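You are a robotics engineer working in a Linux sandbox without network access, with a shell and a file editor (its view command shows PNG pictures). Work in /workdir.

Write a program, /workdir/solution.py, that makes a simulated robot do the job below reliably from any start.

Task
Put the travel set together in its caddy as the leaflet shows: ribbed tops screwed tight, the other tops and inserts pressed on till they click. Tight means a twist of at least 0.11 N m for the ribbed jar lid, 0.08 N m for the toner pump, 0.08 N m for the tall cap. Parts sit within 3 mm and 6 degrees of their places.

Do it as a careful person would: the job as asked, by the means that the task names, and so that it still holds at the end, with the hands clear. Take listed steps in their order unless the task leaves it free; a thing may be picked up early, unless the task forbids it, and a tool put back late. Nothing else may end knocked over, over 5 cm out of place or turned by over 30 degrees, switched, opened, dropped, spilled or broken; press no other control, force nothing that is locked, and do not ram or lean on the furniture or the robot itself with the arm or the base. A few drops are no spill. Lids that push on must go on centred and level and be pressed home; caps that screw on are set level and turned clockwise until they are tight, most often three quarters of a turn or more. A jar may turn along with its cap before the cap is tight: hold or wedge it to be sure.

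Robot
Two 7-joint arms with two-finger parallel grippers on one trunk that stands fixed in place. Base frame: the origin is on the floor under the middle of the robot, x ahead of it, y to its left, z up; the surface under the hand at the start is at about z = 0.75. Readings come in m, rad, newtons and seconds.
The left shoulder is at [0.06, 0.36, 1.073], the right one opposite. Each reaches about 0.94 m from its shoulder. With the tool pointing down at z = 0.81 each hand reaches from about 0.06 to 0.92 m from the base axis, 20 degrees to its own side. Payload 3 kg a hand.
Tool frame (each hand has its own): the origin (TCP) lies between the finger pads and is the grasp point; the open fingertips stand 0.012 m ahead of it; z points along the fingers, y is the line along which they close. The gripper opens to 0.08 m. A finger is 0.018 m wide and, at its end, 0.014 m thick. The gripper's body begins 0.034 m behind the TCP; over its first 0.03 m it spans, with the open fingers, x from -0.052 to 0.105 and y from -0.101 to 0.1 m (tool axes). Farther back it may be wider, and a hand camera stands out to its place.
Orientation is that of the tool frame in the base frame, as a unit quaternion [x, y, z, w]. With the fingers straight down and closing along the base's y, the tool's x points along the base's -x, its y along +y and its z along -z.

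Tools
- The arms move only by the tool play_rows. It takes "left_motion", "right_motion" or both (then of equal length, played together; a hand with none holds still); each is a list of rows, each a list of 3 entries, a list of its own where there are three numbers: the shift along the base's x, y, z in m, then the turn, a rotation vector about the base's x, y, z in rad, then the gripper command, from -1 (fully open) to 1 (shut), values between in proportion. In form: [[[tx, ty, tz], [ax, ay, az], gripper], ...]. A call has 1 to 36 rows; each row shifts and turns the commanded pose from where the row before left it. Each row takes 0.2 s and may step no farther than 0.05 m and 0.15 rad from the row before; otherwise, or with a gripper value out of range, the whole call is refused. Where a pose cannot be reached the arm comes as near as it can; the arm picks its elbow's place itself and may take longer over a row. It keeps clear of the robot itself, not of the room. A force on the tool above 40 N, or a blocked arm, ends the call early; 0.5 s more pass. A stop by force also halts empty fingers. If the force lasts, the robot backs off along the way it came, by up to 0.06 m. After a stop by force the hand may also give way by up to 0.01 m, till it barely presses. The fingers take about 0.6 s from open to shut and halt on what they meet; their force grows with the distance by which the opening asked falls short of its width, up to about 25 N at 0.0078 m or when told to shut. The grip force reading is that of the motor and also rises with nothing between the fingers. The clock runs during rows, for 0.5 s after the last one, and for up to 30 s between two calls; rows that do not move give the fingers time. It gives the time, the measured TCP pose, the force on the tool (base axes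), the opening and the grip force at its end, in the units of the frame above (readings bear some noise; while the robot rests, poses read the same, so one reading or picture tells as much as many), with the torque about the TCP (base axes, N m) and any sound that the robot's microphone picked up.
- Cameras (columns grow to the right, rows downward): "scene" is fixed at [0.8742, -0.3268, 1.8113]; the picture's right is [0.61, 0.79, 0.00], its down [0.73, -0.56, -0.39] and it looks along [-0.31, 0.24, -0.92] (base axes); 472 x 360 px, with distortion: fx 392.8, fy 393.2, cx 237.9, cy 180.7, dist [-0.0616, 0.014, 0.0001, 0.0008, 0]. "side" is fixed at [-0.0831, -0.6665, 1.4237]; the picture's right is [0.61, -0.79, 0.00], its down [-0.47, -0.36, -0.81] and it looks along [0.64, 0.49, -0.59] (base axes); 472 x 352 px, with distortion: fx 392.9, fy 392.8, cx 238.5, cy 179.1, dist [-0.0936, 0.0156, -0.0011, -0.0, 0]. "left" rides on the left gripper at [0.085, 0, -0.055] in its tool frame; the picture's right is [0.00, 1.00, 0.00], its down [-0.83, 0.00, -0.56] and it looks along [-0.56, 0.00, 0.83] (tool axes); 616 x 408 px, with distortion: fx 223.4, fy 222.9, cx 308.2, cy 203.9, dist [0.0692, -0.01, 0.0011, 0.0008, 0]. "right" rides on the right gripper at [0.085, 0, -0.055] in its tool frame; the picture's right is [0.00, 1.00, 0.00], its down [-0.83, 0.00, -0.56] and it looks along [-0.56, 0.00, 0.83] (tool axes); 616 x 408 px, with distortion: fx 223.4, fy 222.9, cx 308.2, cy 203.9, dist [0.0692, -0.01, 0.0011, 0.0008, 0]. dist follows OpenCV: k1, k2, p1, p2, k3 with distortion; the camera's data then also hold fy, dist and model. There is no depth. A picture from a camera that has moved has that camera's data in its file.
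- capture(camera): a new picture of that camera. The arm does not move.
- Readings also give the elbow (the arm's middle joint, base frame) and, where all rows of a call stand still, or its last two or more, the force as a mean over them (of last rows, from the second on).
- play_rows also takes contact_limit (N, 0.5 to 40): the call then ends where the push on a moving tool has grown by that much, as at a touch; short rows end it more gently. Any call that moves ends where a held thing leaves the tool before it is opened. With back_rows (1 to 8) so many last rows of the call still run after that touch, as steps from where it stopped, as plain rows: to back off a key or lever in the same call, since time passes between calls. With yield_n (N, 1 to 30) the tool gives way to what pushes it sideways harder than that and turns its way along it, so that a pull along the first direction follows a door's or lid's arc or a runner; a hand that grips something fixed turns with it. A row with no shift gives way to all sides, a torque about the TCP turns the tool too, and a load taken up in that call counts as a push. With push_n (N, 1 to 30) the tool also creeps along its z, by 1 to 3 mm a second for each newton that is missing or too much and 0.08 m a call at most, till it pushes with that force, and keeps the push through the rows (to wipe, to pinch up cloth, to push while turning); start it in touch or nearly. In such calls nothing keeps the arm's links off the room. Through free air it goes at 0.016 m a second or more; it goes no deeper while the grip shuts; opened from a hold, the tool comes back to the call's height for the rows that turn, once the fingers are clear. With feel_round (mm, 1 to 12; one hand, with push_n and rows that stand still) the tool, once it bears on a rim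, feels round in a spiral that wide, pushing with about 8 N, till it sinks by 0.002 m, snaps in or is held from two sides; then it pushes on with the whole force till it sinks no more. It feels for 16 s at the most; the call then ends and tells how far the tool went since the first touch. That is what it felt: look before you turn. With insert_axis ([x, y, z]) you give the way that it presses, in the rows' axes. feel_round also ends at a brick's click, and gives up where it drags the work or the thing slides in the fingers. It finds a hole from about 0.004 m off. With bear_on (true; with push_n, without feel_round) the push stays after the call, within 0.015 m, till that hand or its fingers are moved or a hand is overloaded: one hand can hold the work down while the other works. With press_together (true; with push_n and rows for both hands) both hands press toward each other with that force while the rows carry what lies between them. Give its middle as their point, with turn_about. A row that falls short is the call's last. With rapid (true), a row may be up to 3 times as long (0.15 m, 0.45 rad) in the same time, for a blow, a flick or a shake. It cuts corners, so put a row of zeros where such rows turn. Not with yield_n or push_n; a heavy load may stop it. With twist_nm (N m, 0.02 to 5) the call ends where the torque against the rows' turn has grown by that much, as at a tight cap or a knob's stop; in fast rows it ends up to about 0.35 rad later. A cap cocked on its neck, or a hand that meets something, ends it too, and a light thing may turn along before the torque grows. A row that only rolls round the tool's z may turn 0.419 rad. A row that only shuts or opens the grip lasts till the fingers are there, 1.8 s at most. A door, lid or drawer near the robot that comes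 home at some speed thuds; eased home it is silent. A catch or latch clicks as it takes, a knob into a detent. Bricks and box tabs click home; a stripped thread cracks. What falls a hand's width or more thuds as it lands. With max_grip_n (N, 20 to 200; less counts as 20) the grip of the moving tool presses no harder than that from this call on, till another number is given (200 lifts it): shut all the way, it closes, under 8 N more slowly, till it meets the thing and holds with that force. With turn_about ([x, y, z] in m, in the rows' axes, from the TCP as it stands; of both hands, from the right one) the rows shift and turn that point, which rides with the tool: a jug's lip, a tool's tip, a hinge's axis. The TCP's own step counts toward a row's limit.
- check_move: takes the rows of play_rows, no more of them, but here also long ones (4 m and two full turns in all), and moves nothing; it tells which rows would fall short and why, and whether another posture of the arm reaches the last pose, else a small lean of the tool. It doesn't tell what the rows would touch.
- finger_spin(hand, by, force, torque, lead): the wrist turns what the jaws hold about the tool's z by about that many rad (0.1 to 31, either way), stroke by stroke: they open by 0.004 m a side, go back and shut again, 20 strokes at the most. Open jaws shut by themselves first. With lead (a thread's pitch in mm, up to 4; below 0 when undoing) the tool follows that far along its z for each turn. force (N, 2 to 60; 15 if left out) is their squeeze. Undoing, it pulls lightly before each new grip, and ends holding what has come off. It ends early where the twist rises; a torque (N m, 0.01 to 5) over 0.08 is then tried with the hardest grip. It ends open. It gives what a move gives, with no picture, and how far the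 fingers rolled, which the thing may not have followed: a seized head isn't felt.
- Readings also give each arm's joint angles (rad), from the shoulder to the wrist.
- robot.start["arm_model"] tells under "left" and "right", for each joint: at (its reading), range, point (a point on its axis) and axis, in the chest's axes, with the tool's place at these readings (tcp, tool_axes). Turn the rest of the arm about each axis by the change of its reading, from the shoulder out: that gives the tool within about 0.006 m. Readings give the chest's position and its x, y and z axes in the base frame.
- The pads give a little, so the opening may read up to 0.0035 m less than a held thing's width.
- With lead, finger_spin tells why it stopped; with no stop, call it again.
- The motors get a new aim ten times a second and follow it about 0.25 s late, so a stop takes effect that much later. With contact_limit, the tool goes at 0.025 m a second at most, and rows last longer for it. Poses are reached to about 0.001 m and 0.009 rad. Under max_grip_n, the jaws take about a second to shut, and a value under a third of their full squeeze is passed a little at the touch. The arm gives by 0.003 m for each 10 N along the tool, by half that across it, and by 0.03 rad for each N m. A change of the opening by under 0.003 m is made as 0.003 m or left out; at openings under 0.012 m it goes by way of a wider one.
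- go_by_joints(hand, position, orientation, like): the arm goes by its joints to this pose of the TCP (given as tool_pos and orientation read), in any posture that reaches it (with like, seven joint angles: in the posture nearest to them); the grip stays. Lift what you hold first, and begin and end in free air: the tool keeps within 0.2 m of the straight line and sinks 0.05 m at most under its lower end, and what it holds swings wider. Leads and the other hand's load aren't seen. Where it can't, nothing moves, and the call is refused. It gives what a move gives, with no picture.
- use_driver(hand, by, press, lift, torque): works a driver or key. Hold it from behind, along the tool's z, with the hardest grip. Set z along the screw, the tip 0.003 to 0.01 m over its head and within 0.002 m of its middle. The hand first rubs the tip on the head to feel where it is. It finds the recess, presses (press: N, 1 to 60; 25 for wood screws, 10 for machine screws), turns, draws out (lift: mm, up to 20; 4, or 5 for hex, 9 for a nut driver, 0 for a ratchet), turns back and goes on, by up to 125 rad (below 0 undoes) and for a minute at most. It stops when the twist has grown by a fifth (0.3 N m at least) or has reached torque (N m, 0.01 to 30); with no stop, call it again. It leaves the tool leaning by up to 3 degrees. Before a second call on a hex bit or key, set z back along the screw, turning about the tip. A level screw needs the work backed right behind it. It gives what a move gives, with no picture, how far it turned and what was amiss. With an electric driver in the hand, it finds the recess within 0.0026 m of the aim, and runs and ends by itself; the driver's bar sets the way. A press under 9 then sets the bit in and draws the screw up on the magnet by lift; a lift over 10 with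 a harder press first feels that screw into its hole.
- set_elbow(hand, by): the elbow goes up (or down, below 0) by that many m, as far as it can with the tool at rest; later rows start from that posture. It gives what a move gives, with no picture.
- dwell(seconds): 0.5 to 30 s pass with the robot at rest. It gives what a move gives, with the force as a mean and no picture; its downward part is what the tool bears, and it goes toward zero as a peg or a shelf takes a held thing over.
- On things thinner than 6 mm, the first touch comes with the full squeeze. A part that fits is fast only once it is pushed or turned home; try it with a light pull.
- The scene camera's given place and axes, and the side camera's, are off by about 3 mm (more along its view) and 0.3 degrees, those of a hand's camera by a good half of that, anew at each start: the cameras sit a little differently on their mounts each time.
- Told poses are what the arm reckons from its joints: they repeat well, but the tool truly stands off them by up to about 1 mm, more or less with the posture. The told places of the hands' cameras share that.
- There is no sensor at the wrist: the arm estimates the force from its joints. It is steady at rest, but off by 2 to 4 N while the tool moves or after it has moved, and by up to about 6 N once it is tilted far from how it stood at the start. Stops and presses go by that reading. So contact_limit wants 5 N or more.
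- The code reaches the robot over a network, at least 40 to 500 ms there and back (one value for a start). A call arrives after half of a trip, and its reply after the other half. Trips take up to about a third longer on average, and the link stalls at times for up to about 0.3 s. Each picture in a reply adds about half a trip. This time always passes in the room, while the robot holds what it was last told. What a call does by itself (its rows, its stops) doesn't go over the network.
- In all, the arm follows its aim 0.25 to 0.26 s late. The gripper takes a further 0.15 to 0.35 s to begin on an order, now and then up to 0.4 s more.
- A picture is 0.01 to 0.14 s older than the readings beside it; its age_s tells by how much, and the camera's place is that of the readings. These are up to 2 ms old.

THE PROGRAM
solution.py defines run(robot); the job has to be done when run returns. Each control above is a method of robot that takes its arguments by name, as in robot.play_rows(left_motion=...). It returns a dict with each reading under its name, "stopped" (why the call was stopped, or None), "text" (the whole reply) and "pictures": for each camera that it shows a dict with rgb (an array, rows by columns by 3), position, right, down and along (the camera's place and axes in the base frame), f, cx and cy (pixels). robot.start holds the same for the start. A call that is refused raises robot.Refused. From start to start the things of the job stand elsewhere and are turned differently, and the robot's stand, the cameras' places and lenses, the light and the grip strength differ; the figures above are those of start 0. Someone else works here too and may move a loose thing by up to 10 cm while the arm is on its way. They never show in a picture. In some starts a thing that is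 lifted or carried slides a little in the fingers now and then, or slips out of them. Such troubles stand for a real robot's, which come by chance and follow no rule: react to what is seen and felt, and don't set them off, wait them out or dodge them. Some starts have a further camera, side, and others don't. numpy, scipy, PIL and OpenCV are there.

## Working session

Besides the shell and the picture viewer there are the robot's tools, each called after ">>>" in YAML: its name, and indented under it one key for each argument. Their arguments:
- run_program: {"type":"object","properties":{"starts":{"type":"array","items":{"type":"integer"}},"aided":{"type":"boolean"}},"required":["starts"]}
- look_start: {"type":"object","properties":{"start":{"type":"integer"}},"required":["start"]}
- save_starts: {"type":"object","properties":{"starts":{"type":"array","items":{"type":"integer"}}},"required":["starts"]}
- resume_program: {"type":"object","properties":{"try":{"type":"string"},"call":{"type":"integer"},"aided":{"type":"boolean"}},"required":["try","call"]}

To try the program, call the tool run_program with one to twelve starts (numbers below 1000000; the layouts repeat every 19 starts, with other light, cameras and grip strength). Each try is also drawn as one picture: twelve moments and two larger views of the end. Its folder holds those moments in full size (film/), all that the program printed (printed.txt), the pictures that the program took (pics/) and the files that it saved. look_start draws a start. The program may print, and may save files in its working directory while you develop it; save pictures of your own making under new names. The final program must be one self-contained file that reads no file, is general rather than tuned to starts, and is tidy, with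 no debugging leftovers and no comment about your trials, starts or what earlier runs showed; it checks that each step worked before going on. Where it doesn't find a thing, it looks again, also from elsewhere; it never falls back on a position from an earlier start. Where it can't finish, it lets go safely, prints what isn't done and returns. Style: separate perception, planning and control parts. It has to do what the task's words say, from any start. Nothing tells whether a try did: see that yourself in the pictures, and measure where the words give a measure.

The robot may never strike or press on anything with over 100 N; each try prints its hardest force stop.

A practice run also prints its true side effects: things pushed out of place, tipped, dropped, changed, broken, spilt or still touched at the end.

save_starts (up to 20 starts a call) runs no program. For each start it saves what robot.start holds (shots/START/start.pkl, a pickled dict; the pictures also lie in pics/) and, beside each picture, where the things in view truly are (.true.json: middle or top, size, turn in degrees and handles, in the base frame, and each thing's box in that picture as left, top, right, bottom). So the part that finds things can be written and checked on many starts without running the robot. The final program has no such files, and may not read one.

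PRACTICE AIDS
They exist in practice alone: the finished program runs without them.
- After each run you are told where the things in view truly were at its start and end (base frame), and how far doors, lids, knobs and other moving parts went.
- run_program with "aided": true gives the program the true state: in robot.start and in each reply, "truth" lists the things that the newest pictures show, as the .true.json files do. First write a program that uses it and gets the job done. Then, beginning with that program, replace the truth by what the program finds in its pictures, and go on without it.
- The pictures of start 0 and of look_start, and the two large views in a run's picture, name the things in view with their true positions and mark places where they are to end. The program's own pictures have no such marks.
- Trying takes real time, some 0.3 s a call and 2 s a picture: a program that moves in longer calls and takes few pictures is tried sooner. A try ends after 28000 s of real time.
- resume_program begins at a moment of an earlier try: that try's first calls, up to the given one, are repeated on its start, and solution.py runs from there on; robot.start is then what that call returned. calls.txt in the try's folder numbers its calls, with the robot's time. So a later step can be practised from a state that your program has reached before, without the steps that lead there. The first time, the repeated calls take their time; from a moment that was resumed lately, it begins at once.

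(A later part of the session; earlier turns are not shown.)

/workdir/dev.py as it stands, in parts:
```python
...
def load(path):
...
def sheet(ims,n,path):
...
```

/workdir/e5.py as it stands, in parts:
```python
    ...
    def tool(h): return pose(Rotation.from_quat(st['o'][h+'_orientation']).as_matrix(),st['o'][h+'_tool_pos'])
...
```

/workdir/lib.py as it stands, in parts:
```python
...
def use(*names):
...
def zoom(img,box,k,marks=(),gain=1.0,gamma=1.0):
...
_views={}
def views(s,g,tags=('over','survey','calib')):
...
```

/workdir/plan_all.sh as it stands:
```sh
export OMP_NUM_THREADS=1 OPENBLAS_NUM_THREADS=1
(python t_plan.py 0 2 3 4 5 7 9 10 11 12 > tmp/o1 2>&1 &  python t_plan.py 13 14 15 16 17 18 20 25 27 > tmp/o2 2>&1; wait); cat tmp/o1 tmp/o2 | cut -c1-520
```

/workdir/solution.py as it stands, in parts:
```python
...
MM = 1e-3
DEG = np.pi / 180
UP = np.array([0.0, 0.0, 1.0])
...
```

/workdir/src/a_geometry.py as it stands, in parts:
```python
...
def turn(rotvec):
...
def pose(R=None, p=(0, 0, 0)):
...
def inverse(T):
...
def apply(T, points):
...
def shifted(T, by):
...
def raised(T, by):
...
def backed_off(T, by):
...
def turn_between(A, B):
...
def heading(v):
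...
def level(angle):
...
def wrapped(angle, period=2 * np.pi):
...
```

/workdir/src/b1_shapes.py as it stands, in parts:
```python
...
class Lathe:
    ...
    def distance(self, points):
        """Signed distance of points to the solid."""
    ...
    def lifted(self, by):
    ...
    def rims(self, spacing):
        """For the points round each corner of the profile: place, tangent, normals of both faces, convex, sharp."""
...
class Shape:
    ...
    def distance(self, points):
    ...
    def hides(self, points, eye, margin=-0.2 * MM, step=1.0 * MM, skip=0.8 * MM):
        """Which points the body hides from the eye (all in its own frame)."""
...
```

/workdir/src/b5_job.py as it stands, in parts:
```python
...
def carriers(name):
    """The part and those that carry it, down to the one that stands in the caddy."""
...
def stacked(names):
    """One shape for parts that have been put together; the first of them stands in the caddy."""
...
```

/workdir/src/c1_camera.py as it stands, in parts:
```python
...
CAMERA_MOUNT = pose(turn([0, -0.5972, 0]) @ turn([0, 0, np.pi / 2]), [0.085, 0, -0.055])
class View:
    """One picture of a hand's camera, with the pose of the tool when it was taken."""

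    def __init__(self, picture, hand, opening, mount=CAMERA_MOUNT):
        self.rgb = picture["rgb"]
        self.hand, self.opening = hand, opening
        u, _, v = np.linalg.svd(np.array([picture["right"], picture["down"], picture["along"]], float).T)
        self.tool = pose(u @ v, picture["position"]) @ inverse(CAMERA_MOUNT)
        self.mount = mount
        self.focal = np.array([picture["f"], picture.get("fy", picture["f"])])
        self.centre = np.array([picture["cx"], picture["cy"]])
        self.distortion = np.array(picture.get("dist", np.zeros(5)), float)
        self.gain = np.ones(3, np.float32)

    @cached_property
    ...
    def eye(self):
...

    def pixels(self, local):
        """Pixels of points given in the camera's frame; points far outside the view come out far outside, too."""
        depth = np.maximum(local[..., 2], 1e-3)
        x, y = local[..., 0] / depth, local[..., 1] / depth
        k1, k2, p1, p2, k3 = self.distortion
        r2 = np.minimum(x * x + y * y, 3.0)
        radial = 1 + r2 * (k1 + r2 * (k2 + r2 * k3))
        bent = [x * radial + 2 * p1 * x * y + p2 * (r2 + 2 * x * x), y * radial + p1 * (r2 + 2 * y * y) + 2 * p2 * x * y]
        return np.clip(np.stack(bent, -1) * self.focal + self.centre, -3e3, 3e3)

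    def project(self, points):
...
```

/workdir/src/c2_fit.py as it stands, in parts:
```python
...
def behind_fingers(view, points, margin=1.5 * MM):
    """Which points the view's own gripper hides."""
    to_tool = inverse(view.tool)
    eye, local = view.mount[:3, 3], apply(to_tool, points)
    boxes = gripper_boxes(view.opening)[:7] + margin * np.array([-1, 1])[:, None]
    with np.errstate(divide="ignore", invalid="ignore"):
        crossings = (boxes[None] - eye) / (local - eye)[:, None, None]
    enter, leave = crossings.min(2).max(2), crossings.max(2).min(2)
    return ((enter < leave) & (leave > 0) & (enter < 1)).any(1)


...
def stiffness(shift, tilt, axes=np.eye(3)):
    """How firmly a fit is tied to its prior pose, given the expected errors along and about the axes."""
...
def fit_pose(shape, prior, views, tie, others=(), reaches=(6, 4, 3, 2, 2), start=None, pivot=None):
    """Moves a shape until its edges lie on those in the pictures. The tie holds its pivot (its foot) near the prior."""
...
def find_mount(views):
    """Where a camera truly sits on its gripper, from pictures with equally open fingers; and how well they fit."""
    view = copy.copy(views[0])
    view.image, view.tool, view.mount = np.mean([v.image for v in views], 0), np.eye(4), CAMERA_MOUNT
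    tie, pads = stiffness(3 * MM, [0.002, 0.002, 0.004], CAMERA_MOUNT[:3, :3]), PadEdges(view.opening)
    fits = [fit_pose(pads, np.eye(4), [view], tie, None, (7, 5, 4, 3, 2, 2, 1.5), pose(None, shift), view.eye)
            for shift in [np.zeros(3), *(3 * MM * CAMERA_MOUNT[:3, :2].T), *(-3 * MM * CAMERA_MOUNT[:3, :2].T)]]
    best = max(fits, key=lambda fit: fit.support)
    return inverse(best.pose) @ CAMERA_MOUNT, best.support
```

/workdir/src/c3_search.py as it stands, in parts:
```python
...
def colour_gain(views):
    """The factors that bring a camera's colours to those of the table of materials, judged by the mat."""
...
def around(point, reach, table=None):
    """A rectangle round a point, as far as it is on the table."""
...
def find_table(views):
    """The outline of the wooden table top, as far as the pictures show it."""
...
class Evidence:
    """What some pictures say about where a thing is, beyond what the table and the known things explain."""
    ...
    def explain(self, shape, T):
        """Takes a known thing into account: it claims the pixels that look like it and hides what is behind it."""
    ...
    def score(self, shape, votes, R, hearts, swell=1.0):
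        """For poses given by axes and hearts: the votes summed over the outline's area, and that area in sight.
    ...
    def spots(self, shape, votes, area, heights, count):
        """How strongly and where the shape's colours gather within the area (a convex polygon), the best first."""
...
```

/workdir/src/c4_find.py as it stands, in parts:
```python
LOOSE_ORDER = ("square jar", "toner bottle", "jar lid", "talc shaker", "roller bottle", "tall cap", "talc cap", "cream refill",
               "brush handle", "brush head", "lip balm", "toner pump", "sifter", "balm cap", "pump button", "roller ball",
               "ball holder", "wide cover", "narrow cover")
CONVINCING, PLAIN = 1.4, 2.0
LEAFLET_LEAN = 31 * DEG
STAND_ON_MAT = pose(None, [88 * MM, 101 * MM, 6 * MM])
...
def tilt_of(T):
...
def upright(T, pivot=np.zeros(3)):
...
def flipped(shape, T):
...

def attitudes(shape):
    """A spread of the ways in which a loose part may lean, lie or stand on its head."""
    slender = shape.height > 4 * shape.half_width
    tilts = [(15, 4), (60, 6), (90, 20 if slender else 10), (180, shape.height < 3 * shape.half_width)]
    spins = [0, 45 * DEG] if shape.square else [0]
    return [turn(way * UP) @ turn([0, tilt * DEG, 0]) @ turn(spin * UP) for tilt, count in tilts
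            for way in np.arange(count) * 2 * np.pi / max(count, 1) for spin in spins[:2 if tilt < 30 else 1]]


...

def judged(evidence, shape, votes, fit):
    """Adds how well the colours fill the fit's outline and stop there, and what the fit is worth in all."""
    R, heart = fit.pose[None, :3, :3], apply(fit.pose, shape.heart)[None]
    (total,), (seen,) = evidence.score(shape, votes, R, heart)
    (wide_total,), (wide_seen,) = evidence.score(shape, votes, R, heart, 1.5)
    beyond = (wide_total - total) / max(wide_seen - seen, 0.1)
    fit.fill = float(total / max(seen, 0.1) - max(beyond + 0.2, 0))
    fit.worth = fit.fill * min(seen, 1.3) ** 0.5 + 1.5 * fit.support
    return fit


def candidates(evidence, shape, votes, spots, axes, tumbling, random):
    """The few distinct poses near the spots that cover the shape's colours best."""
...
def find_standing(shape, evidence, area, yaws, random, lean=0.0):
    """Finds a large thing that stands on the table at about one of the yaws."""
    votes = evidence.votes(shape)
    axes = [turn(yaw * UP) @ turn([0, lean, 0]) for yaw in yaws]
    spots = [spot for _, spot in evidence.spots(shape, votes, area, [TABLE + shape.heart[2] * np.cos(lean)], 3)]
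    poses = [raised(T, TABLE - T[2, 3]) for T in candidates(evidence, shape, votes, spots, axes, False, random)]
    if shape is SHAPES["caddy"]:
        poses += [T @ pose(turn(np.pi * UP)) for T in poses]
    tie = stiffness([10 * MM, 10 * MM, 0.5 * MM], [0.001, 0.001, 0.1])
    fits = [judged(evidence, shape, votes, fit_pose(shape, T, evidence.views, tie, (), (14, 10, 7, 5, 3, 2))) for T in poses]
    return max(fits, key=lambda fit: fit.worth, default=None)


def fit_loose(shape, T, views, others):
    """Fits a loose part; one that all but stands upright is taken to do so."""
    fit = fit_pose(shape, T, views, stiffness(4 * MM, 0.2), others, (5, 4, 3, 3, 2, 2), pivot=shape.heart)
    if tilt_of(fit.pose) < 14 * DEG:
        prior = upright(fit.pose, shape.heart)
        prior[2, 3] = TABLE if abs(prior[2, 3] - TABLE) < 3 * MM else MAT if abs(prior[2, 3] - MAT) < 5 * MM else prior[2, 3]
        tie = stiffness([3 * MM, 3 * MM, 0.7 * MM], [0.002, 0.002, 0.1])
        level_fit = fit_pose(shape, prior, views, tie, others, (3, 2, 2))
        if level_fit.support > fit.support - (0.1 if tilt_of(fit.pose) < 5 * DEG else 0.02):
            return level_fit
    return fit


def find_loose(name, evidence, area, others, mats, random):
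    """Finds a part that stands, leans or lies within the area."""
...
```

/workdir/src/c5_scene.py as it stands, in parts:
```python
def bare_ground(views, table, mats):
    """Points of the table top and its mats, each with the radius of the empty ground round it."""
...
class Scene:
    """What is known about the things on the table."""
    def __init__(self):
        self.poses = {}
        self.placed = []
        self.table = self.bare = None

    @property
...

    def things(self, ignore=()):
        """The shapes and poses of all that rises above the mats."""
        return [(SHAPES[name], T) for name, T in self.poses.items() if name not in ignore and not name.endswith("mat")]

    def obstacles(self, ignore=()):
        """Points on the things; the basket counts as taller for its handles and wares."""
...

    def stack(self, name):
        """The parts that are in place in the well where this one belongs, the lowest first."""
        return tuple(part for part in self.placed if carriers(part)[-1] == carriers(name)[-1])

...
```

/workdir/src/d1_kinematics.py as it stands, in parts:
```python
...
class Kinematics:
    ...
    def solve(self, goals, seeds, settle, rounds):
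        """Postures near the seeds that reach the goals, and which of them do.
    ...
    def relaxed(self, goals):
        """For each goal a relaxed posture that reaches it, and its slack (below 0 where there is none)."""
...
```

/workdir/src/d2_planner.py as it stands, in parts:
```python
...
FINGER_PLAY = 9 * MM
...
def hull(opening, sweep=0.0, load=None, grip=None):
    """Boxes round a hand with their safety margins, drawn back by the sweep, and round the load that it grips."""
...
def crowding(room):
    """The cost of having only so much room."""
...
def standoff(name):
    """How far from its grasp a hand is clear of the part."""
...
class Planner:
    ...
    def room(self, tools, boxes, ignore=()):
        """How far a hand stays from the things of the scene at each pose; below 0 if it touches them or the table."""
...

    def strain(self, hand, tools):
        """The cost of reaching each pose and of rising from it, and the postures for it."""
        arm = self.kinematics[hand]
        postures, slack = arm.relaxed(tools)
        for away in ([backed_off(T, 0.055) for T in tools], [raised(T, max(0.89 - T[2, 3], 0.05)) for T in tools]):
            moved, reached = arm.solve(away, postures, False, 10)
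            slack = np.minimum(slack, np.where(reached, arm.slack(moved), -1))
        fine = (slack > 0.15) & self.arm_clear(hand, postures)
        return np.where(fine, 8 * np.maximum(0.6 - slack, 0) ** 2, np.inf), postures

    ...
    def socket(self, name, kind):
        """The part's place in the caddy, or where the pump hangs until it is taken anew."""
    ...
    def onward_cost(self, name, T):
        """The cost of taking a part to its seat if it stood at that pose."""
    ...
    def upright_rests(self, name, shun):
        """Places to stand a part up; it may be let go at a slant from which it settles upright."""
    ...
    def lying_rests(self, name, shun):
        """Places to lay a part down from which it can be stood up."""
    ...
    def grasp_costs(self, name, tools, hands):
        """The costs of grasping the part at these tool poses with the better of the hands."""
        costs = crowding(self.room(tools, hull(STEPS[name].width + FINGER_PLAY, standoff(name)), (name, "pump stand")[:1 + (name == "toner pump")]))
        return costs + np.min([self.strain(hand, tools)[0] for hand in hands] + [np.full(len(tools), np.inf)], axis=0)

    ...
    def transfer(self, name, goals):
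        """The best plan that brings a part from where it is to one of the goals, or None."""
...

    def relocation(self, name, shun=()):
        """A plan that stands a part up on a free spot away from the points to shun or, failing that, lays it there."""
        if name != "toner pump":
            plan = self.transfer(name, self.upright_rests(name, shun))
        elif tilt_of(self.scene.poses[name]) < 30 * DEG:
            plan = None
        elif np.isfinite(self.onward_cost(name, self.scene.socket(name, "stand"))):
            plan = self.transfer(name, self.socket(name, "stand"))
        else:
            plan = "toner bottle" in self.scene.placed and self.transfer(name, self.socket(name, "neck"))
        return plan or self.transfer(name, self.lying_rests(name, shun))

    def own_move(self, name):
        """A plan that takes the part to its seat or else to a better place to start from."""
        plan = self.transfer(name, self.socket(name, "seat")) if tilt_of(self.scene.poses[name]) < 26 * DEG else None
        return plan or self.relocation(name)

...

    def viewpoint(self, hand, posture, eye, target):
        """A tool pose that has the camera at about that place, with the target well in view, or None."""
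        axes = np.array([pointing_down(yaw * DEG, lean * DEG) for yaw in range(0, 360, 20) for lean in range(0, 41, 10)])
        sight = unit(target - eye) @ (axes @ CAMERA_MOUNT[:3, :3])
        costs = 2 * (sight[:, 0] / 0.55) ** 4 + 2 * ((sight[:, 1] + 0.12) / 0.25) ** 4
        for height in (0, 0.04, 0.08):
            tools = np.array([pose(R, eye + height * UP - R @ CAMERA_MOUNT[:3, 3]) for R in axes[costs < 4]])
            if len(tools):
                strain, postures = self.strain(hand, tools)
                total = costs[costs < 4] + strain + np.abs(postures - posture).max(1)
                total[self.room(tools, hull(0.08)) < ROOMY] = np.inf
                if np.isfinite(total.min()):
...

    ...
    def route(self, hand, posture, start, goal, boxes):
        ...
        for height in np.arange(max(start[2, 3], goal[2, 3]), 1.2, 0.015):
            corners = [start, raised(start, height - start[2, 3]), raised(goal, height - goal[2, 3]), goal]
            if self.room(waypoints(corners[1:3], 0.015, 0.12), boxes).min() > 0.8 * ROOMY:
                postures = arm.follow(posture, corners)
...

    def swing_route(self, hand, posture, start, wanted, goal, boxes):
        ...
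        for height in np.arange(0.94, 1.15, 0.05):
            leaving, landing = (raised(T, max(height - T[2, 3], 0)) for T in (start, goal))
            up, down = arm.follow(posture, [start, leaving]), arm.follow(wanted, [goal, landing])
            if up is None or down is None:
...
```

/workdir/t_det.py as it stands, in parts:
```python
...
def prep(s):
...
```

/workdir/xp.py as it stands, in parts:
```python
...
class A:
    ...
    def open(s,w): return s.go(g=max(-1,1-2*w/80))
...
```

```bash
cd /workdir; cp -r src tmp/src_ctx4; python - <<'E'
import re
p='src/d2_planner.py'; s=open(p).read()
s=s.replace('''    def strain(self, hand, tools):
        """The cost of reaching each pose and of rising from it, and the postures for it."""
        arm = self.kinematics[hand]
        postures, slack = arm.relaxed(tools)
        for away in ([backed_off(T, 0.055) for T in tools], [raised(T, max(0.89 - T[2, 3], 0.05)) for T in tools]):
            moved, reached = arm.solve(away, postures, False, 10)
            slack = np.minimum(slack, np.where(reached, arm.slack(moved), -1))
''','''    def lifted(self, hand, T, height):
        """The pose raised to that height; at the limits of the arm's reach it also moves away from them."""
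        wrist = (backed_off(T, 0.21)[:3, 3] - self.kinematics[hand].points[0]) * [1, 1, 0]
        rise, reach = max(height - T[2, 3], 0), np.linalg.norm(wrist)
        return shifted(T, rise * UP + np.clip(np.clip(reach, 0.35, 0.78) - reach, -rise, rise) * wrist / reach)

    def strain(self, hand, tools):
        """The cost of reaching each pose and of rising from it, and the postures for it."""
        arm = self.kinematics[hand]
        postures, slack = arm.relaxed(tools)
        hovers = [backed_off(T, 0.055) for T in tools]
        for away in (hovers, [raised(T, 0.02) for T in tools], [self.lifted(hand, T, 0.93) for T in hovers]):
            moved, reached = arm.solve(away, postures, False, 10)
            slack = np.minimum(slack, np.where(reached, arm.slack(moved), -1))
''')
s=s.replace('''            corners = [start, raised(start, height - start[2, 3]), raised(goal, height - goal[2, 3]), goal]
''','''            corners = [start, self.lifted(hand, start, height), self.lifted(hand, goal, height), goal]
''')
s=s.replace('''            leaving, landing = (raised(T, max(height - T[2, 3], 0)) for T in (start, goal))
''','''            leaving, landing = self.lifted(hand, start, height), self.lifted(hand, goal, height)
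''')
s=s.replace('''        costs = crowding(self.room(tools, hull(STEPS[name].width + FINGER_PLAY, standoff(name)), (name, "pump stand")[:1 + (name == "toner pump")]))
        return costs + np.min(''','''        ignore = (name, "pump stand") if name == "toner pump" else (name,)
        costs = crowding(self.room(tools, hull(STEPS[name].width + FINGER_PLAY, standoff(name)), ignore))
        return costs + np.min(''')
open(p,'w').write(s)
E
bash plan_all.sh
```

```text
0 15s 3 jumps balm cap:l 87>14 (w20 lean 47>26, 4cm) | toner pump:l 90>0 (w27 lean 36>55, 12cm)
2 8s 3 jumps toner pump:l 89>0 (w27 lean 35>55, 11cm)
3 21s 6 jumps toner pump:l 90>0 (w27 lean 40>50, 10cm) | narrow cover:l 91>90 (w26 lean 14>15, 14cm) | narrow cover:l 90>7 (w26 lean 30>53, 4cm)
4 31s 7 jumps brush handle:r 91>90 (w54 lean 15>0, 9cm) | brush handle:r 90>5 (w23 lean 50>35, 11cm) | toner bottle:l 71>0 (w35 lean 21>50, 13cm) | toner pump:l 90>90 (w3 lean 8>0, 13cm) | toner pump:l 90>0 (w27 lean 45>45, 17cm)
5 62s 6 jumps wide cover:r 63>90 (w32 lean 35>0, 27cm) | wide cover:r 90>7 (w32 lean 30>53, 4cm) | balm cap:l 0>0 (w20 lean 28>28, 5cm) | toner pump:l 87>90 (w3 lean 48>45, 22cm) | NOROUTE [0.52 0.06 0.81]>[0.68 0.21 0.88] | toner pump:l 90>0 (w27 lean 45>45, 23cm)
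7 20s 5 jumps range jar lid 55 | toner pump:l 89>90 (w3 lean 1>0, 26cm) | toner pump:r 90>0 (w27 lean 35>55, 15cm) | talc cap:r 0>0 (w37 lean 15>15, 9cm)
9 45s 8 jumps roller bottle:l 89>90 (w34 lean 15>15, 19cm) | roller bottle:l 90>0 (w34 lean 50>40, 5cm) | sifter:r 0>0 (w32 lean 15>15, 7cm) | toner pump:l 89>90 (w27 lean 14>15, 20cm) | toner pump:l 90>0 (w27 lean 45>45, 18cm)
10 11s 5 jumps tight lip balm 2.9 | toner pump:l 90>90 (w27 lean 0>0, 12cm) | toner pump:r 90>0 (w27 lean 40>50, 17cm)
11 51s 5 jumps brush handle:r 50>0 (w23 lean 37>15, 35cm) | balm cap:l 87>14 (w20 lean 27>46, 6cm) | toner pump:l 90>0 (w27 lean 35>55, 8cm)
12 16s 6 jumps tight balm cap 0.5 | range jar lid 135 | roller bottle:l 68>11 (w34 lean 23>34, 17cm) | toner pump:l 84>90 (w27 lean 6>0, 16cm) | toner pump:l 90>90 (w27 lean 0>0, 7cm) | BADLAND slack 0.07 | toner pump:l 90>0 (w27 lean 50>40, 16cm)
13 31s 16 jumps brush handle:r 90>90 (w54 lean 15>0, 37cm) | brush handle:r 90>0 (w23 lean 50>40, 7cm) | brush head:r 0>0 (w32 lean 30>30, 9cm) | FAIL wide cover | toner pump:l 91>90 (w27 lean 8>0, 17cm) | toner pump:l 90>0 (w27 lean 45>45, 16cm)
14 14s 6 jumps *roller ball:r 0>0 (w20 lean 0>0, 27cm) | ball holder:l 15>0 (w26 lean 13>28, 4cm) | toner pump:l 88>0 (w27 lean 33>55, 20cm)
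15 19s 6 jumps tight square jar 0.4 | toner pump:l 103>90 (w27 lean 17>30, 12cm) | toner pump:l 90>0 (w27 lean 50>40, 39cm) | pump button:l 0>0 (w18 lean 15>15, 12cm) | narrow cover:l 15>0 (w26 lean 0>15, 16cm)
16 19s 6 jumps balm cap:l 85>7 (w20 lean 30>48, 5cm) | range jar lid 145 | toner pump:l 89>0 (w27 lean 35>55, 22cm)
17 30s 7 jumps lip balm:r 90>90 (w19 lean 8>0, 55cm) | lip balm:r 90>4 (w19 lean 50>36, 10cm) | balm cap:l 87>14 (w20 lean 27>46, 20cm) | toner pump:l 89>90 (w27 lean 1>0, 16cm) | NOROUTE [ 0.42 -0.62  1.1 ]>[0.49 0.23 0.81] | NOPICK toner pump | NOROUTE [0.47 0.31 0.81]>[0.58 0.36 0.88] | toner pump:r 90>0 (w27 lean 40>50, 16cm)
18 10s 4 jumps toner pump:l 94>0 (w27 lean 44>50, 8cm)
20 9s 1 jumps toner pump:l 89>90 (w3 lean 23>0, 12cm) | toner pump:l 90>0 (w27 lean 35>55, 14cm)
25 51s 7 jumps *toner bottle:l 0>0 (w35 lean 0>0, 23cm) | tight square jar 1.7 | talc shaker:r 58>6 (w38 lean 14>39, 39cm) | toner pump:l 90>0 (w27 lean 45>45, 13cm) | narrow cover:l 89>7 (w26 lean 29>53, 17cm)
27 26s 10 jumps tight square jar 1.8 | toner pump:l 88>90 (w27 lean 13>15, 20cm) | toner pump:r 90>0 (w27 lean 35>55, 15cm) | narrow cover:l 89>7 (w26 lean 49>33, 6cm)
```

```bash
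cd /workdir; python - <<'E'
p='src/c1_camera.py'; s=open(p).read()
s=s.replace('''    """One picture of a hand's camera, with the pose of the tool when it was taken."""

    def __init__(self, picture, hand, opening, mount=CAMERA_MOUNT):
        self.rgb = picture["rgb"]
        self.hand, self.opening = hand, opening
''','''    """One picture of a hand's camera, with the pose of the tool and the shape and grip pose of what it held."""

    def __init__(self, picture, hand, opening, mount=CAMERA_MOUNT, load=None):
        self.rgb = picture["rgb"]
        self.hand, self.opening, self.load = hand, opening, load
''')
s=s.replace('''    def pixels(self, local):''','''    def from_tool(self):
        """The same picture with the tool's frame as its world, for looking at the hand and what it holds."""
        view = copy.copy(self)
        view.tool, view.load = np.eye(4), None
        return view

    def pixels(self, local):''')
open(p,'w').write(s)
p='src/c2_fit.py'; s=open(p).read()
s=s.replace('''    """Which points the view's own gripper hides."""''','''    """Which points the view's own gripper hides, or the part in it."""''')
s=s.replace('''    return ((enter < leave) & (leave > 0) & (enter < 1)).any(1)
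''','''    hidden = ((enter < leave) & (leave > 0) & (enter < 1)).any(1)
    if view.load:
        shape, back = view.load[0], inverse(view.load[1])
        hidden |= shape.hides(apply(back, local), apply(back, eye), 2 * margin)
    return hidden
''')
s=s.replace('''    view = copy.copy(views[0])
    view.image, view.tool, view.mount = np.mean([v.image for v in views], 0), np.eye(4), CAMERA_MOUNT
''','''    view = views[0].from_tool()
    view.image, view.mount = np.mean([v.image for v in views], 0), CAMERA_MOUNT
''')
open(p,'w').write(s)
p='src/c4_find.py'; s=open(p).read()
s=s.replace('''def attitudes(shape):''','''def aligned(shape, T, like):
    """The pose turned about the shape's own axis to be as like the other as its symmetry allows."""
    R = T[:3, :3].T @ like[:3, :3]
    angle = np.arctan2(R[1, 0] - R[0, 1], R[0, 0] + R[1, 1])
    return T @ pose(turn((angle - shape.square * wrapped(angle, np.pi / 2)) * UP))


def apart(shape, A, B):
    """How far the shape's two ends are from each other's places at two poses."""
    ends = [np.zeros(3), 2 * shape.middle]
    return float(np.linalg.norm(apply(A, ends) - apply(B, ends), axis=1).max())


def attitudes(shape):''')
open(p,'w').write(s)
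p='src/c5_scene.py'; s=open(p).read()
s=s.replace('''        self.placed = []
''','''        self.placed = []
        self.missing = {}
''')
s=s.replace('''    def things(self, ignore=()):''','''    def put(self, name, T):
        """Notes where a part is. The ball always counts as upright."""
        self.poses[name] = pose(None, apply(T, SHAPES[name].middle) - SHAPES[name].middle) if name == "roller ball" else T
        self.missing.pop(name, None)

    def lose(self, name, place):
        """Notes that a part has to be looked for round a place."""
        self.poses.pop(name, None)
        self.missing[name] = place

    def carry(self, names, T):
        """Moves things together, so that the first of them gets that pose."""
        motion = T @ inverse(self.poses[names[0]])
        self.poses.update({name: motion @ self.poses[name] for name in names})

    def things(self, ignore=()):''')
s=s.replace('''    def stack(self, name):''','''    def depth(self, name, kind):
        """How far the foot of a part in its socket is below the socket's rim."""
        holders = ("pump stand",) if kind == "stand" else ("caddy", *self.stack(name))
        return max(self.poses[part][2, 3] + SHAPES[part].height for part in holders) - self.socket(name, kind)[2, 3]

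    def stack(self, name):''')
open(p,'w').write(s)

p='src/d2_planner.py'; s=open(p).read()
old=s[s.index('    def relocation(self'):s.index('    def own_move(self')]
s=s.replace(old,'''    def rests(self, name, shun=()):
        """The places for putting a part aside, away from the points to shun: upright ones first, then lying ones."""
        if name != "toner pump":
            yield self.upright_rests(name, shun)
        elif name not in self.scene.poses or tilt_of(self.scene.poses[name]) > 30 * DEG:
            if np.isfinite(self.onward_cost(name, self.scene.socket(name, "stand"))):
                yield self.socket(name, "stand")
            elif "toner bottle" in self.scene.placed:
                yield self.socket(name, "neck")
        yield self.lying_rests(name, shun)

    def relocation(self, name, shun=()):
        """A plan that puts a part aside, or None."""
        return next(filter(None, (self.transfer(name, goals) for goals in self.rests(name, shun))), None)

''')
s=s.replace('''    def viewpoint(self''','''    def opening(self, name, tool, width):
        """A finger opening for going round a part: a generous one, as far as there is room."""
        for play in (2 * FINGER_PLAY, 1.5 * FINGER_PLAY):
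            if width + play < 0.08 and self.room(tool[None], hull(width + play, standoff(name)), (name,))[0] > 2 * MM:
                return width + play
        return min(width + FINGER_PLAY, 0.08)

    def lift(self, name, T):
        """How far a part at that pose has to rise to be clear of the things round it."""
        points, shape = apply(inverse(T), self.scene.obstacles((name,))), SHAPES[name]
        points = points[np.linalg.norm(points - shape.middle, axis=1) < shape.reach + 0.1]
        rises = np.arange(0.02, 0.1, 0.01)
        return next((rise for rise in rises if shape.distance(points - rise * T[2, :3]).min(initial=1) > 6 * MM), 0.1)

    def viewpoint(self''')
open(p,'w').write(s)
E
cat > src/c6_observer.py <<'E'


class Observer:
    """Keeps the scene up to date from the pictures of the hands' cameras."""

    CLOSE = (9, 7, 5, 3, 2, 2)

    def __init__(self, scene):
        self.scene, self.random = scene, np.random.default_rng(0)

    def evidence(self, views, ignore=()):
        evidence = Evidence(views, self.scene.table)
        for shape, T in self.scene.things(ignore):
            evidence.explain(shape, T)
        return evidence

    def find_fixtures(self, views):
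        """Finds the table, the two mats, what stands behind them and the caddy between them; tells if all were seen."""
        scene, askew = self.scene, [-0.2, 0, 0.2]
        scene.table = find_table(views)
        evidence = Evidence(views, scene.table, ("wood",))
        fits = {name: find_standing(SHAPES[name], evidence, around([0.5, side], np.array([0.35, 0.3])), askew, self.random)
                for name, side in (("left mat", 0.3), ("right mat", -0.4))}
        middle = (fits["left mat"].pose[:2, 3] + fits["right mat"].pose[:2, 3]) / 2
        evidence = Evidence(views, scene.table)
        for name, area, yaws, lean in (("leaflet", around(middle + [0.275, 0.2], np.array([0.125, 0.3])), askew, LEAFLET_LEAN),
                                       ("basket", around(middle + [0.325, -0.25], np.array([0.125, 0.25])), askew, 0),
                                       ("caddy", around(middle, 0.2), CADDY_YAWS, 0)):
            fits[name] = find_standing(SHAPES[name], evidence, area, yaws, self.random, lean)
            evidence.explain(SHAPES[name], fits[name].pose)
        fits["pump stand"] = fit_pose(SHAPES["pump stand"], fits["left mat"].pose @ STAND_ON_MAT, views,
                                      stiffness([3 * MM, 3 * MM, MM], 0.002))
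        scene.poses.update({name: fit.pose for name, fit in fits.items()})
        scene.bare = bare_ground(views, scene.table, scene.mats)
        return all(fits[name].worth > 0.6 for name in ("left mat", "right mat", "leaflet", "caddy"))

    def find_caddy(self, views):
        """Finds the caddy after it has been moved, and tells whether it was seen."""
        names = ("caddy", *self.scene.placed)
        area = around(self.scene.poses["caddy"][:3, 3], 0.15)
        fit = find_standing(SHAPES["caddy"], self.evidence(views, names), area, CADDY_YAWS, self.random)
        if fit.worth > 0.6:
            self.scene.carry(names, fit.pose)
        return fit.worth > 0.6

    def find_parts(self, names, views, centre, reach):
        """Looks for loose parts round a point. Those that are not seen for sure count as missing."""
        scene, evidence = self.scene, self.evidence(views, names)
        for name in names:
            scene.lose(name, scene.missing.get(name, centre))
        for name in sorted(names, key=LOOSE_ORDER.index):
            fit = find_loose(name, evidence, around(centre, reach, scene.table), scene.things(), scene.mats, self.random)
            if fit.worth > CREDIBLE:
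                scene.put(name, fit.pose)
                evidence.explain(SHAPES[name], fit.pose)

    def confirm(self, name, views):
        """Measures a loose part closely, and tells whether the newest picture still shows it."""
        scene, shape = self.scene, SHAPES[name]
        evidence, others, before = self.evidence(views, (name,)), scene.things((name,)), scene.poses[name]
        votes, heart = evidence.votes(shape), apply(before, shape.heart)
        fits = [judged(evidence, shape, votes, fit_loose(shape, T, views, others, self.CLOSE)) for T in (before, flipped(shape, before))]
        fits[1].worth -= 0.05
        if fits[0].worth < PLAIN:
            fits.append(find_loose(name, evidence, around(heart, 0.03), others, scene.mats, self.random))
            fits[2].worth -= 0.1
        fit = max(fits, key=lambda fit: fit.worth)
        newest = self.evidence(views[-1:], (name,))
        if fit.worth < CREDIBLE or coverage(newest, shape, fit.pose) < -0.3:
            scene.lose(name, heart)
            return False
        scene.put(name, aligned(shape, fit.pose, before))
        return True

    def check_neighbours(self, views):
        """Notes the loose parts near the camera as missing if their places are seen to be empty."""
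        evidence = self.evidence(views[-1:])
        for name in self.scene.loose:
            heart = apply(self.scene.poses[name], SHAPES[name].heart)
            if np.linalg.norm(heart - views[-1].eye) < 0.3 and coverage(evidence, SHAPES[name], self.scene.poses[name]) < -0.7:
                self.scene.lose(name, heart)

    def follow(self, names, shape, views):
        """Measures an upright thing closely and moves those that ride on it along; tells whether it was seen."""
        tie = stiffness([2 * MM, 2 * MM, MM], [0.001, 0.001, 0.1])
        fit = fit_pose(shape, upright(self.scene.poses[names[0]]), views, tie, self.scene.things(names), self.CLOSE)
        if fit.support > 0.25:
            self.scene.carry(names, fit.pose)
        return fit.support > 0.25

    def follow_socket(self, name, kind, views):
        """Measures where the socket of a part is now, and tells whether it was seen."""
        stack = self.scene.stack(name)
        if kind == "stand":
            return self.follow(("pump stand",), SHAPES["pump stand"], views)
        caddy_seen = self.follow(("caddy", *self.scene.placed), SHAPES["caddy"], views)
        return self.follow(stack, stacked(stack), views) if stack else caddy_seen

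    def grip_seen(self, name, held, views):
        """The pose of a held part in the tool frame, given the one that it is believed to have."""
        shape, tie = SHAPES[name], stiffness([MM, 0.2 * MM, 3 * MM], [0.003, 0.1, 0.003])
        fit = fit_pose(shape, held, [view.from_tool() for view in views], tie, (), (12, *self.CLOSE), pivot=inverse(held)[:3, 3])
        return fit.pose if fit.support > 0.3 and apart(shape, fit.pose, held) > 1.5 * MM else held

    def seen_seated(self, name, views):
        """The pose of a part that has been put on its seat, or None if it is not seen there."""
        shape, seat = SHAPES[name], self.scene.seat(name)
        fit = fit_pose(shape, seat, views, stiffness(2 * MM, [0.05, 0.05, 0.1]), self.scene.things((name,)), self.CLOSE)
        return fit.pose if fit.support > 0.3 and coverage(self.evidence(views, (name, *carriers(name))), shape, fit.pose) > 0 else None
E
python - <<'E'
p='/workdir/src/c4_find.py'; s=open(p).read()
s=s.replace('CONVINCING, PLAIN = 1.4, 2.0\n','CREDIBLE, CONVINCING, PLAIN = 1.1, 1.4, 2.0\nCADDY_YAWS = np.arange(8) * np.pi / 8\n')
s=s.replace('''def judged(evidence''','''def coverage(evidence, shape, T):
    """From 1 where the pictures show the shape's colours at that pose to -1 where they show ground; 0 if it is hidden."""
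    (total,), (seen,) = evidence.score(shape, evidence.votes(shape), T[None, :3, :3], apply(T, shape.heart)[None])
    return float(total / max(seen, 0.5))


def judged(evidence''')
s=s.replace('''def fit_loose(shape, T, views, others):''','''def fit_loose(shape, T, views, others, reaches=(5, 4, 3, 3, 2, 2)):''').replace("others, (5, 4, 3, 3, 2, 2), pivot=shape.heart)","others, reaches, pivot=shape.heart)")
open(p,'w').write(s)
import pickle,glob,collections
W=collections.defaultdict(list)
for f in glob.glob('/workdir/tmp/worth*.pkl'):
    for n,w in pickle.load(open(f,'rb')).items(): W[n].append(w)
print({n:round(min(w),2) for n,w in W.items()})
E
cat > t.py <<'E'
from t_det import *
use('b5','c5','c6')
for s in STARTS[int(sys.argv[1])::2]:
    O=views(s,globals(),('over',)); D=pickle.load(open(f'tmp/det{s}.pkl','rb'))
    for v in O: v.gain=colour_gain([v]); v.mount=CAMERA_MOUNT
    S=Scene(); t0=time.time(); ok=Observer(S).find_fixtures(O)
    print(s,ok,'%.1fs'%(time.time()-t0),' '.join('%s %.0f/%.0f'%(n,1000*np.linalg.norm(T[:3,3]-D[n][0][:3,3]),turn_between(T,D[n][0])/DEG) for n,T in S.poses.items()),flush=True)
    import lib; lib._views.clear()
E
export OMP_NUM_THREADS=1 OPENBLAS_NUM_THREADS=1; (python t.py 0 > tmp/o1 2>&1 & python t.py 1 > tmp/o2 2>&1; wait); cat tmp/o1 tmp/o2
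```

```text
{'left mat': np.float64(1.61), 'right mat': np.float64(1.73), 'leaflet': np.float64(0.96), 'basket': np.float64(1.09), 'caddy': np.float64(1.82), 'pump stand': 0.0, 'square jar': np.float64(1.82), 'toner bottle': np.float64(1.52), 'jar lid': np.float64(2.08), 'roller bottle': np.float64(1.63), 'cream refill': np.float64(1.91), 'lip balm': np.float64(1.46), 'toner pump': np.float64(1.5), 'balm cap': np.float64(1.55), 'pump button': np.float64(1.53), 'ball holder': np.float64(1.81), 'narrow cover': np.float64(1.56), 'talc shaker': np.float64(1.47), 'tall cap': np.float64(1.52), 'talc cap': np.float64(1.95), 'brush handle': np.float64(1.3), 'brush head': np.float64(1.78), 'sifter': np.float64(2.04), 'roller ball': np.float64(2.07), 'wide cover': np.float64(1.12)}
0 True 1.4s left mat 3/0 right mat 1/0 leaflet 123/7 basket 4/0 caddy 2/0 pump stand 2/0
3 True 1.3s left mat 2/1 right mat 2/0 leaflet 1/1 basket 2/1 caddy 2/0 pump stand 2/1
5 True 1.2s left mat 1/0 right mat 2/0 leaflet 3/0 basket 5/0 caddy 3/0 pump stand 1/0
9 True 1.2s left mat 4/0 right mat 1/0 leaflet 25/1 basket 4/0 caddy 0/0 pump stand 5/0
11 True 1.4s left mat 1/0 right mat 1/0 leaflet 1/1 basket 5/1 caddy 2/0 pump stand 2/0
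13 True 1.1s left mat 2/0 right mat 2/0 leaflet 3/0 basket 5/0 caddy 2/0 pump stand 5/0
15 True 1.3s left mat 2/0 right mat 2/0 leaflet 7/0 basket 6/1 caddy 1/0 pump stand 3/0
17 True 1.3s left mat 1/0 right mat 4/0 leaflet 18/2 basket 4/1 caddy 2/0 pump stand 1/0
20 True 1.2s left mat 1/0 right mat 2/0 leaflet 70/0 basket 3/0 caddy 1/0 pump stand 1/0
27 True 1.1s left mat 3/0 right mat 1/0 leaflet 2/0 basket 1/0 caddy 2/0 pump stand 3/0
2 True 1.3s left mat 2/0 right mat 1/0 leaflet 2/0 basket 1/0 caddy 2/0 pump stand 3/0
4 True 1.2s left mat 1/0 right mat 3/0 leaflet 1/0 basket 3/1 caddy 2/0 pump stand 1/0
7 True 1.1s left mat 1/0 right mat 1/0 leaflet 9/4 basket 1/0 caddy 1/0 pump stand 1/0
10 True 1.2s left mat 4/0 right mat 2/0 leaflet 4/0 basket 2/0 caddy 2/0 pump stand 3/0
12 True 1.3s left mat 1/0 right mat 3/0 leaflet 8/0 basket 1/0 caddy 5/0 pump stand 3/0
14 True 1.1s left mat 2/0 right mat 1/0 leaflet 3/1 basket 2/1 caddy 1/0 pump stand 1/0
16 True 1.3s left mat 2/0 right mat 3/0 leaflet 126/3 basket 4/1 caddy 4/1 pump stand 2/0
18 True 1.2s left mat 3/0 right mat 3/0 leaflet 3/2 basket 3/3 caddy 4/0 pump stand 3/0
25 True 1.2s left mat 2/0 right mat 2/0 leaflet 94/1 basket 3/0 caddy 2/0 pump stand 1/0
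```

```bash
cd /workdir; cat > t.py <<'E'
from t_det import *
use('b5','c5','c6')
ims=[]
for s in (0,20,16,25):
    O=views(s,globals(),('over',)); D=pickle.load(open(f'tmp/det{s}.pkl','rb'))
    for v in O: v.gain=colour_gain([v]); v.mount=CAMERA_MOUNT
    S=Scene(); t0=time.time(); ok=Observer(S).find_fixtures(O)
    v=O[0]; sh=SHAPES['leaflet']
    marks=[(v.project(apply(T,sh.rims[:,:3])),c) for T,c in ((S.poses['leaflet'],(255,0,0)),(D['leaflet'][0],(0,255,0)))]
    ims.append(zoom(v.image,(0,0,616,300),1,marks))
    print(s,S.poses['leaflet'][:3,3]-S.poses['left mat'][:3,3],D['leaflet'][0][:3,3]-S.poses['left mat'][:3,3])
sheet(ims,2,'tmp/a.png')
E
python t.py
```

```text
0 [ 0.2  -0.25  0.  ] [ 0.2  -0.13  0.  ]
20 [ 0.18 -0.11  0.  ] [ 0.18 -0.04  0.  ]
16 [ 0.2 -0.1  0. ] [ 0.19 -0.22  0.  ]
25 [ 0.21 -0.25  0.  ] [ 0.2  -0.16  0.  ]
```

View /workdir/tmp/a.png

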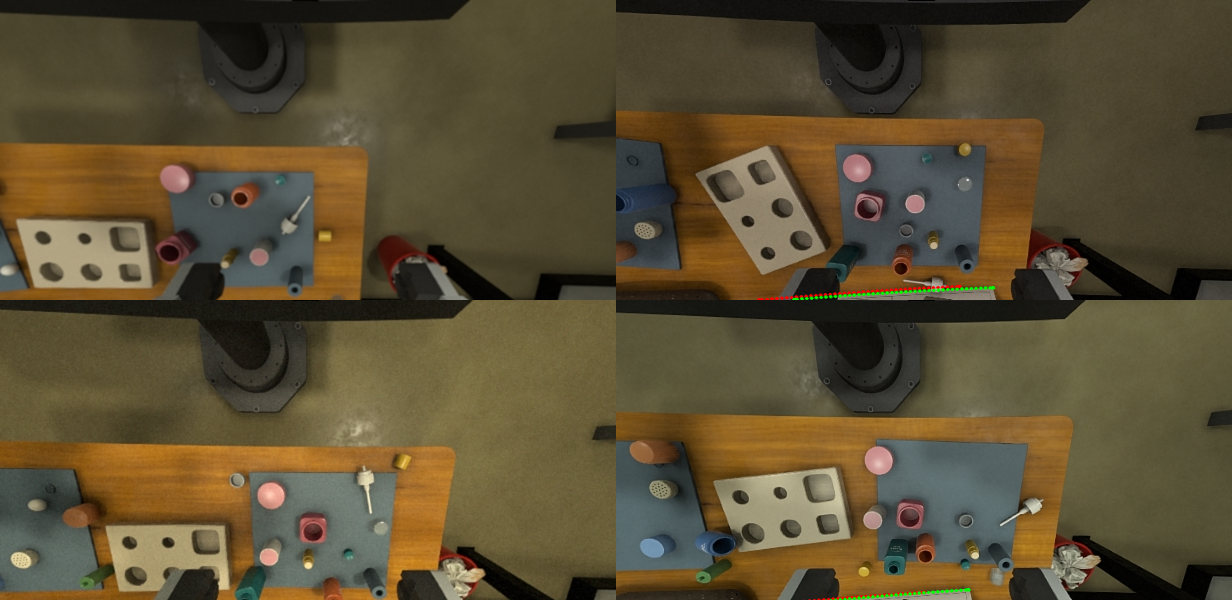

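```bash
cd /workdir; sed -i 's/(0,0,616,300),1/(0,208,616,408),1/; s/for s in (0,20,16,25)/for s in (0,16)/' t.py; python - <<'E'
s=open('/workdir/t.py').read()
s=s.replace("    v=O[0]; sh=SHAPES['leaflet']\n","    sh=SHAPES['leaflet']\n    for v in O+views(s,globals(),('survey',))[:2]:\n")
s=s.replace("    marks=","        marks=").replace("    ims.append","        ims.append")
open('/workdir/t.py','w').write(s)
E
python t.py
```

```text
0 [ 0.2  -0.25  0.  ] [ 0.2  -0.13  0.  ]
16 [ 0.2 -0.1  0. ] [ 0.19 -0.22  0.  ]
```

View /workdir/tmp/a.png

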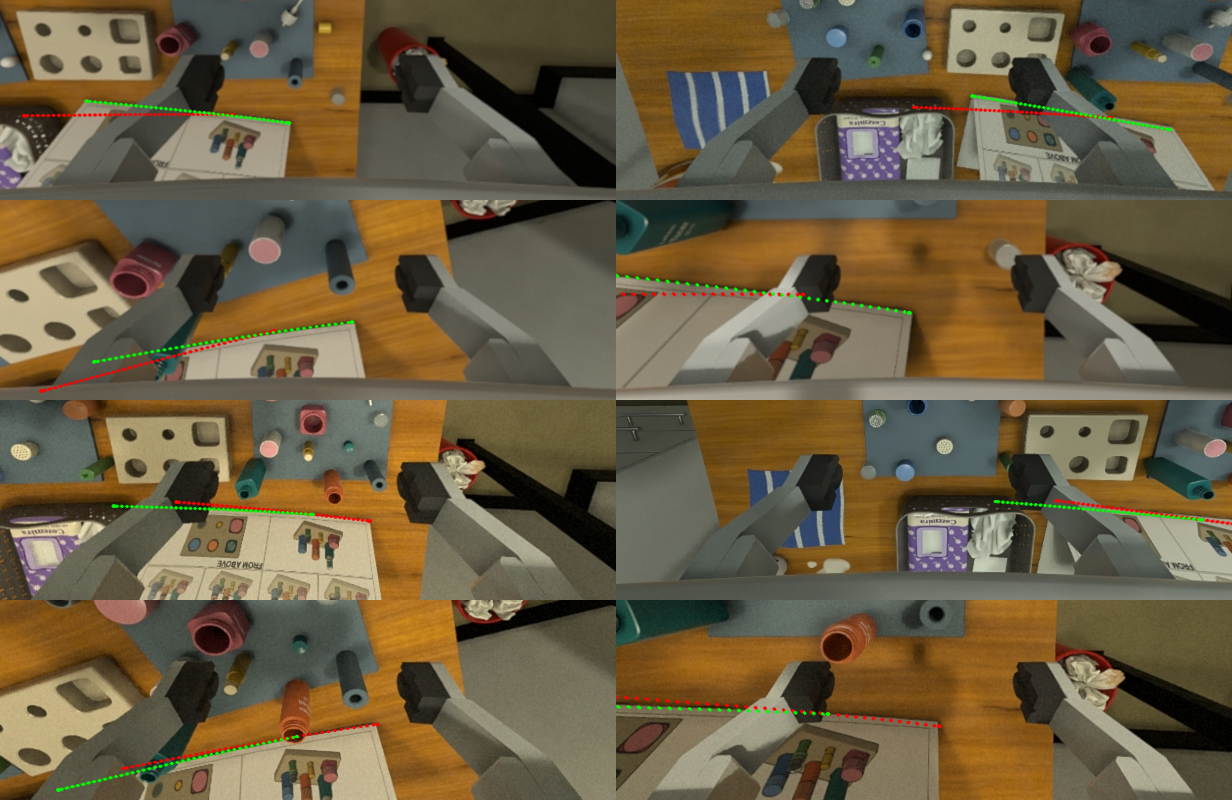

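```bash
cd /workdir; python - <<'E'
p='src/c6_observer.py'; s=open(p).read()
a='''("leaflet", around(middle + [0.275, 0.2], np.array([0.125, 0.3])), askew, LEAFLET_LEAN),'''
b='''("basket", around(middle + [0.325, -0.25], np.array([0.125, 0.25])), askew, 0),'''
s=s.replace(a,'@@').replace(b,a).replace('@@',b)
open(p,'w').write(s)
p='src/c4_find.py'; s=open(p).read()
s=s.replace('''    poses = [raised(T, TABLE - T[2, 3]) for T in candidates(evidence, shape, votes, spots, axes, False, random)]
''','''    spots += [spots[0] + 0.3 * shape.half_width * level(way * np.pi / 2)[:2] for way in range(4)]
    poses = [raised(T, TABLE - T[2, 3]) for T in candidates(evidence, shape, votes, spots, axes, False, random)]
''')
open(p,'w').write(s)
E
cat > t.py <<'E'
from t_det import *
use('b5','c5','c6')
for s in STARTS[int(sys.argv[1])::2]:
    prep(s); out=[]
    for tags in (('over',),('over',),('over','survey'),('over','survey')):
        O=views(s,globals(),tags)
        S=Scene(); ob=Observer(S); ob.random=np.random.default_rng(len(out)); ok=ob.find_fixtures(O)
        L=inverse(S.poses['left mat'])@S.poses['leaflet']; out.append('%s %.0f %s'%((L[:2,3]*1000).round(),heading(L[:3,0])/DEG,'' if ok else 'NO'))
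    print(s,' '.join(out),flush=True)
    import lib; lib._views.clear()
E
export OMP_NUM_THREADS=1 OPENBLAS_NUM_THREADS=1; (python t.py 0 > tmp/o1 2>&1 & python t.py 1 > tmp/o2 2>&1; wait); cat tmp/o1 tmp/o2
```

```text
0 [ 196. -120.] -8  [ 199. -120.] -9  [ 196. -124.] -9  [ 196. -124.] -9 
3 [ 179. -143.] 4  [ 179. -143.] 4  [ 179. -141.] 4  [ 179. -141.] 4 
5 [170. -99.] 1  [171. -99.] 1  [171. -99.] 1  [171. -99.] 1 
9 [218. -38.] -2  [219.  -8.] -2  [220.  -9.] -1  [220.  -9.] -1 
11 [ 198. -133.] -6  [ 200. -111.] -6  [ 199. -111.] -8  [ 199. -115.] -8 
13 [170. -60.] -0  [170. -60.] -0  [171. -62.] 0  [171. -62.] 0 
15 [178. -72.] 8  [178. -72.] 9  [179. -70.] 9  [179. -70.] 9 
17 [ 230. -132.] -1  [ 230. -132.] -1  [ 232. -129.] -1  [ 232. -130.] -1 
20 [185. -62.] 3  [178.  83.] 3  [184. -39.] 4  [184. -38.] 4 
27 [207. -72.] -4  [207. -72.] -4  [208. -72.] -4  [208. -72.] -4 
2 [187. -81.] 9  [187. -80.] 9  [188. -80.] 9  [189. -80.] 10 
4 [200. -28.] 4  [200. -28.] 3  [200. -28.] 4  [200. -28.] 4 
7 [ 207. -121.] -3  [ 207. -121.] -3  [ 208. -122.] -3  [ 208. -122.] -3 
10 [174. -64.] 0  [174. -64.] 0  [172. -63.] 0  [172. -63.] 0 
12 [  91. -375.] 41 NO [ 138. -404.] 24  [173. -62.] 0  [173. -62.] 0 
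14 [186. -48.] 0  [186. -16.] 0  [186. -15.] 0  [186. -15.] 0 
16 [ 202. -101.] -5  [ 200. -126.] -5  [ 203. -102.] -4  [ 203. -102.] -4 
18 [165. -42.] -3  [161. -41.] -4  [163. -43.] -3  [163. -43.] -3 
25 [ 208. -149.] 7  [ 208. -149.] 7  [ 208. -152.] 7  [ 208. -152.] 7 
```

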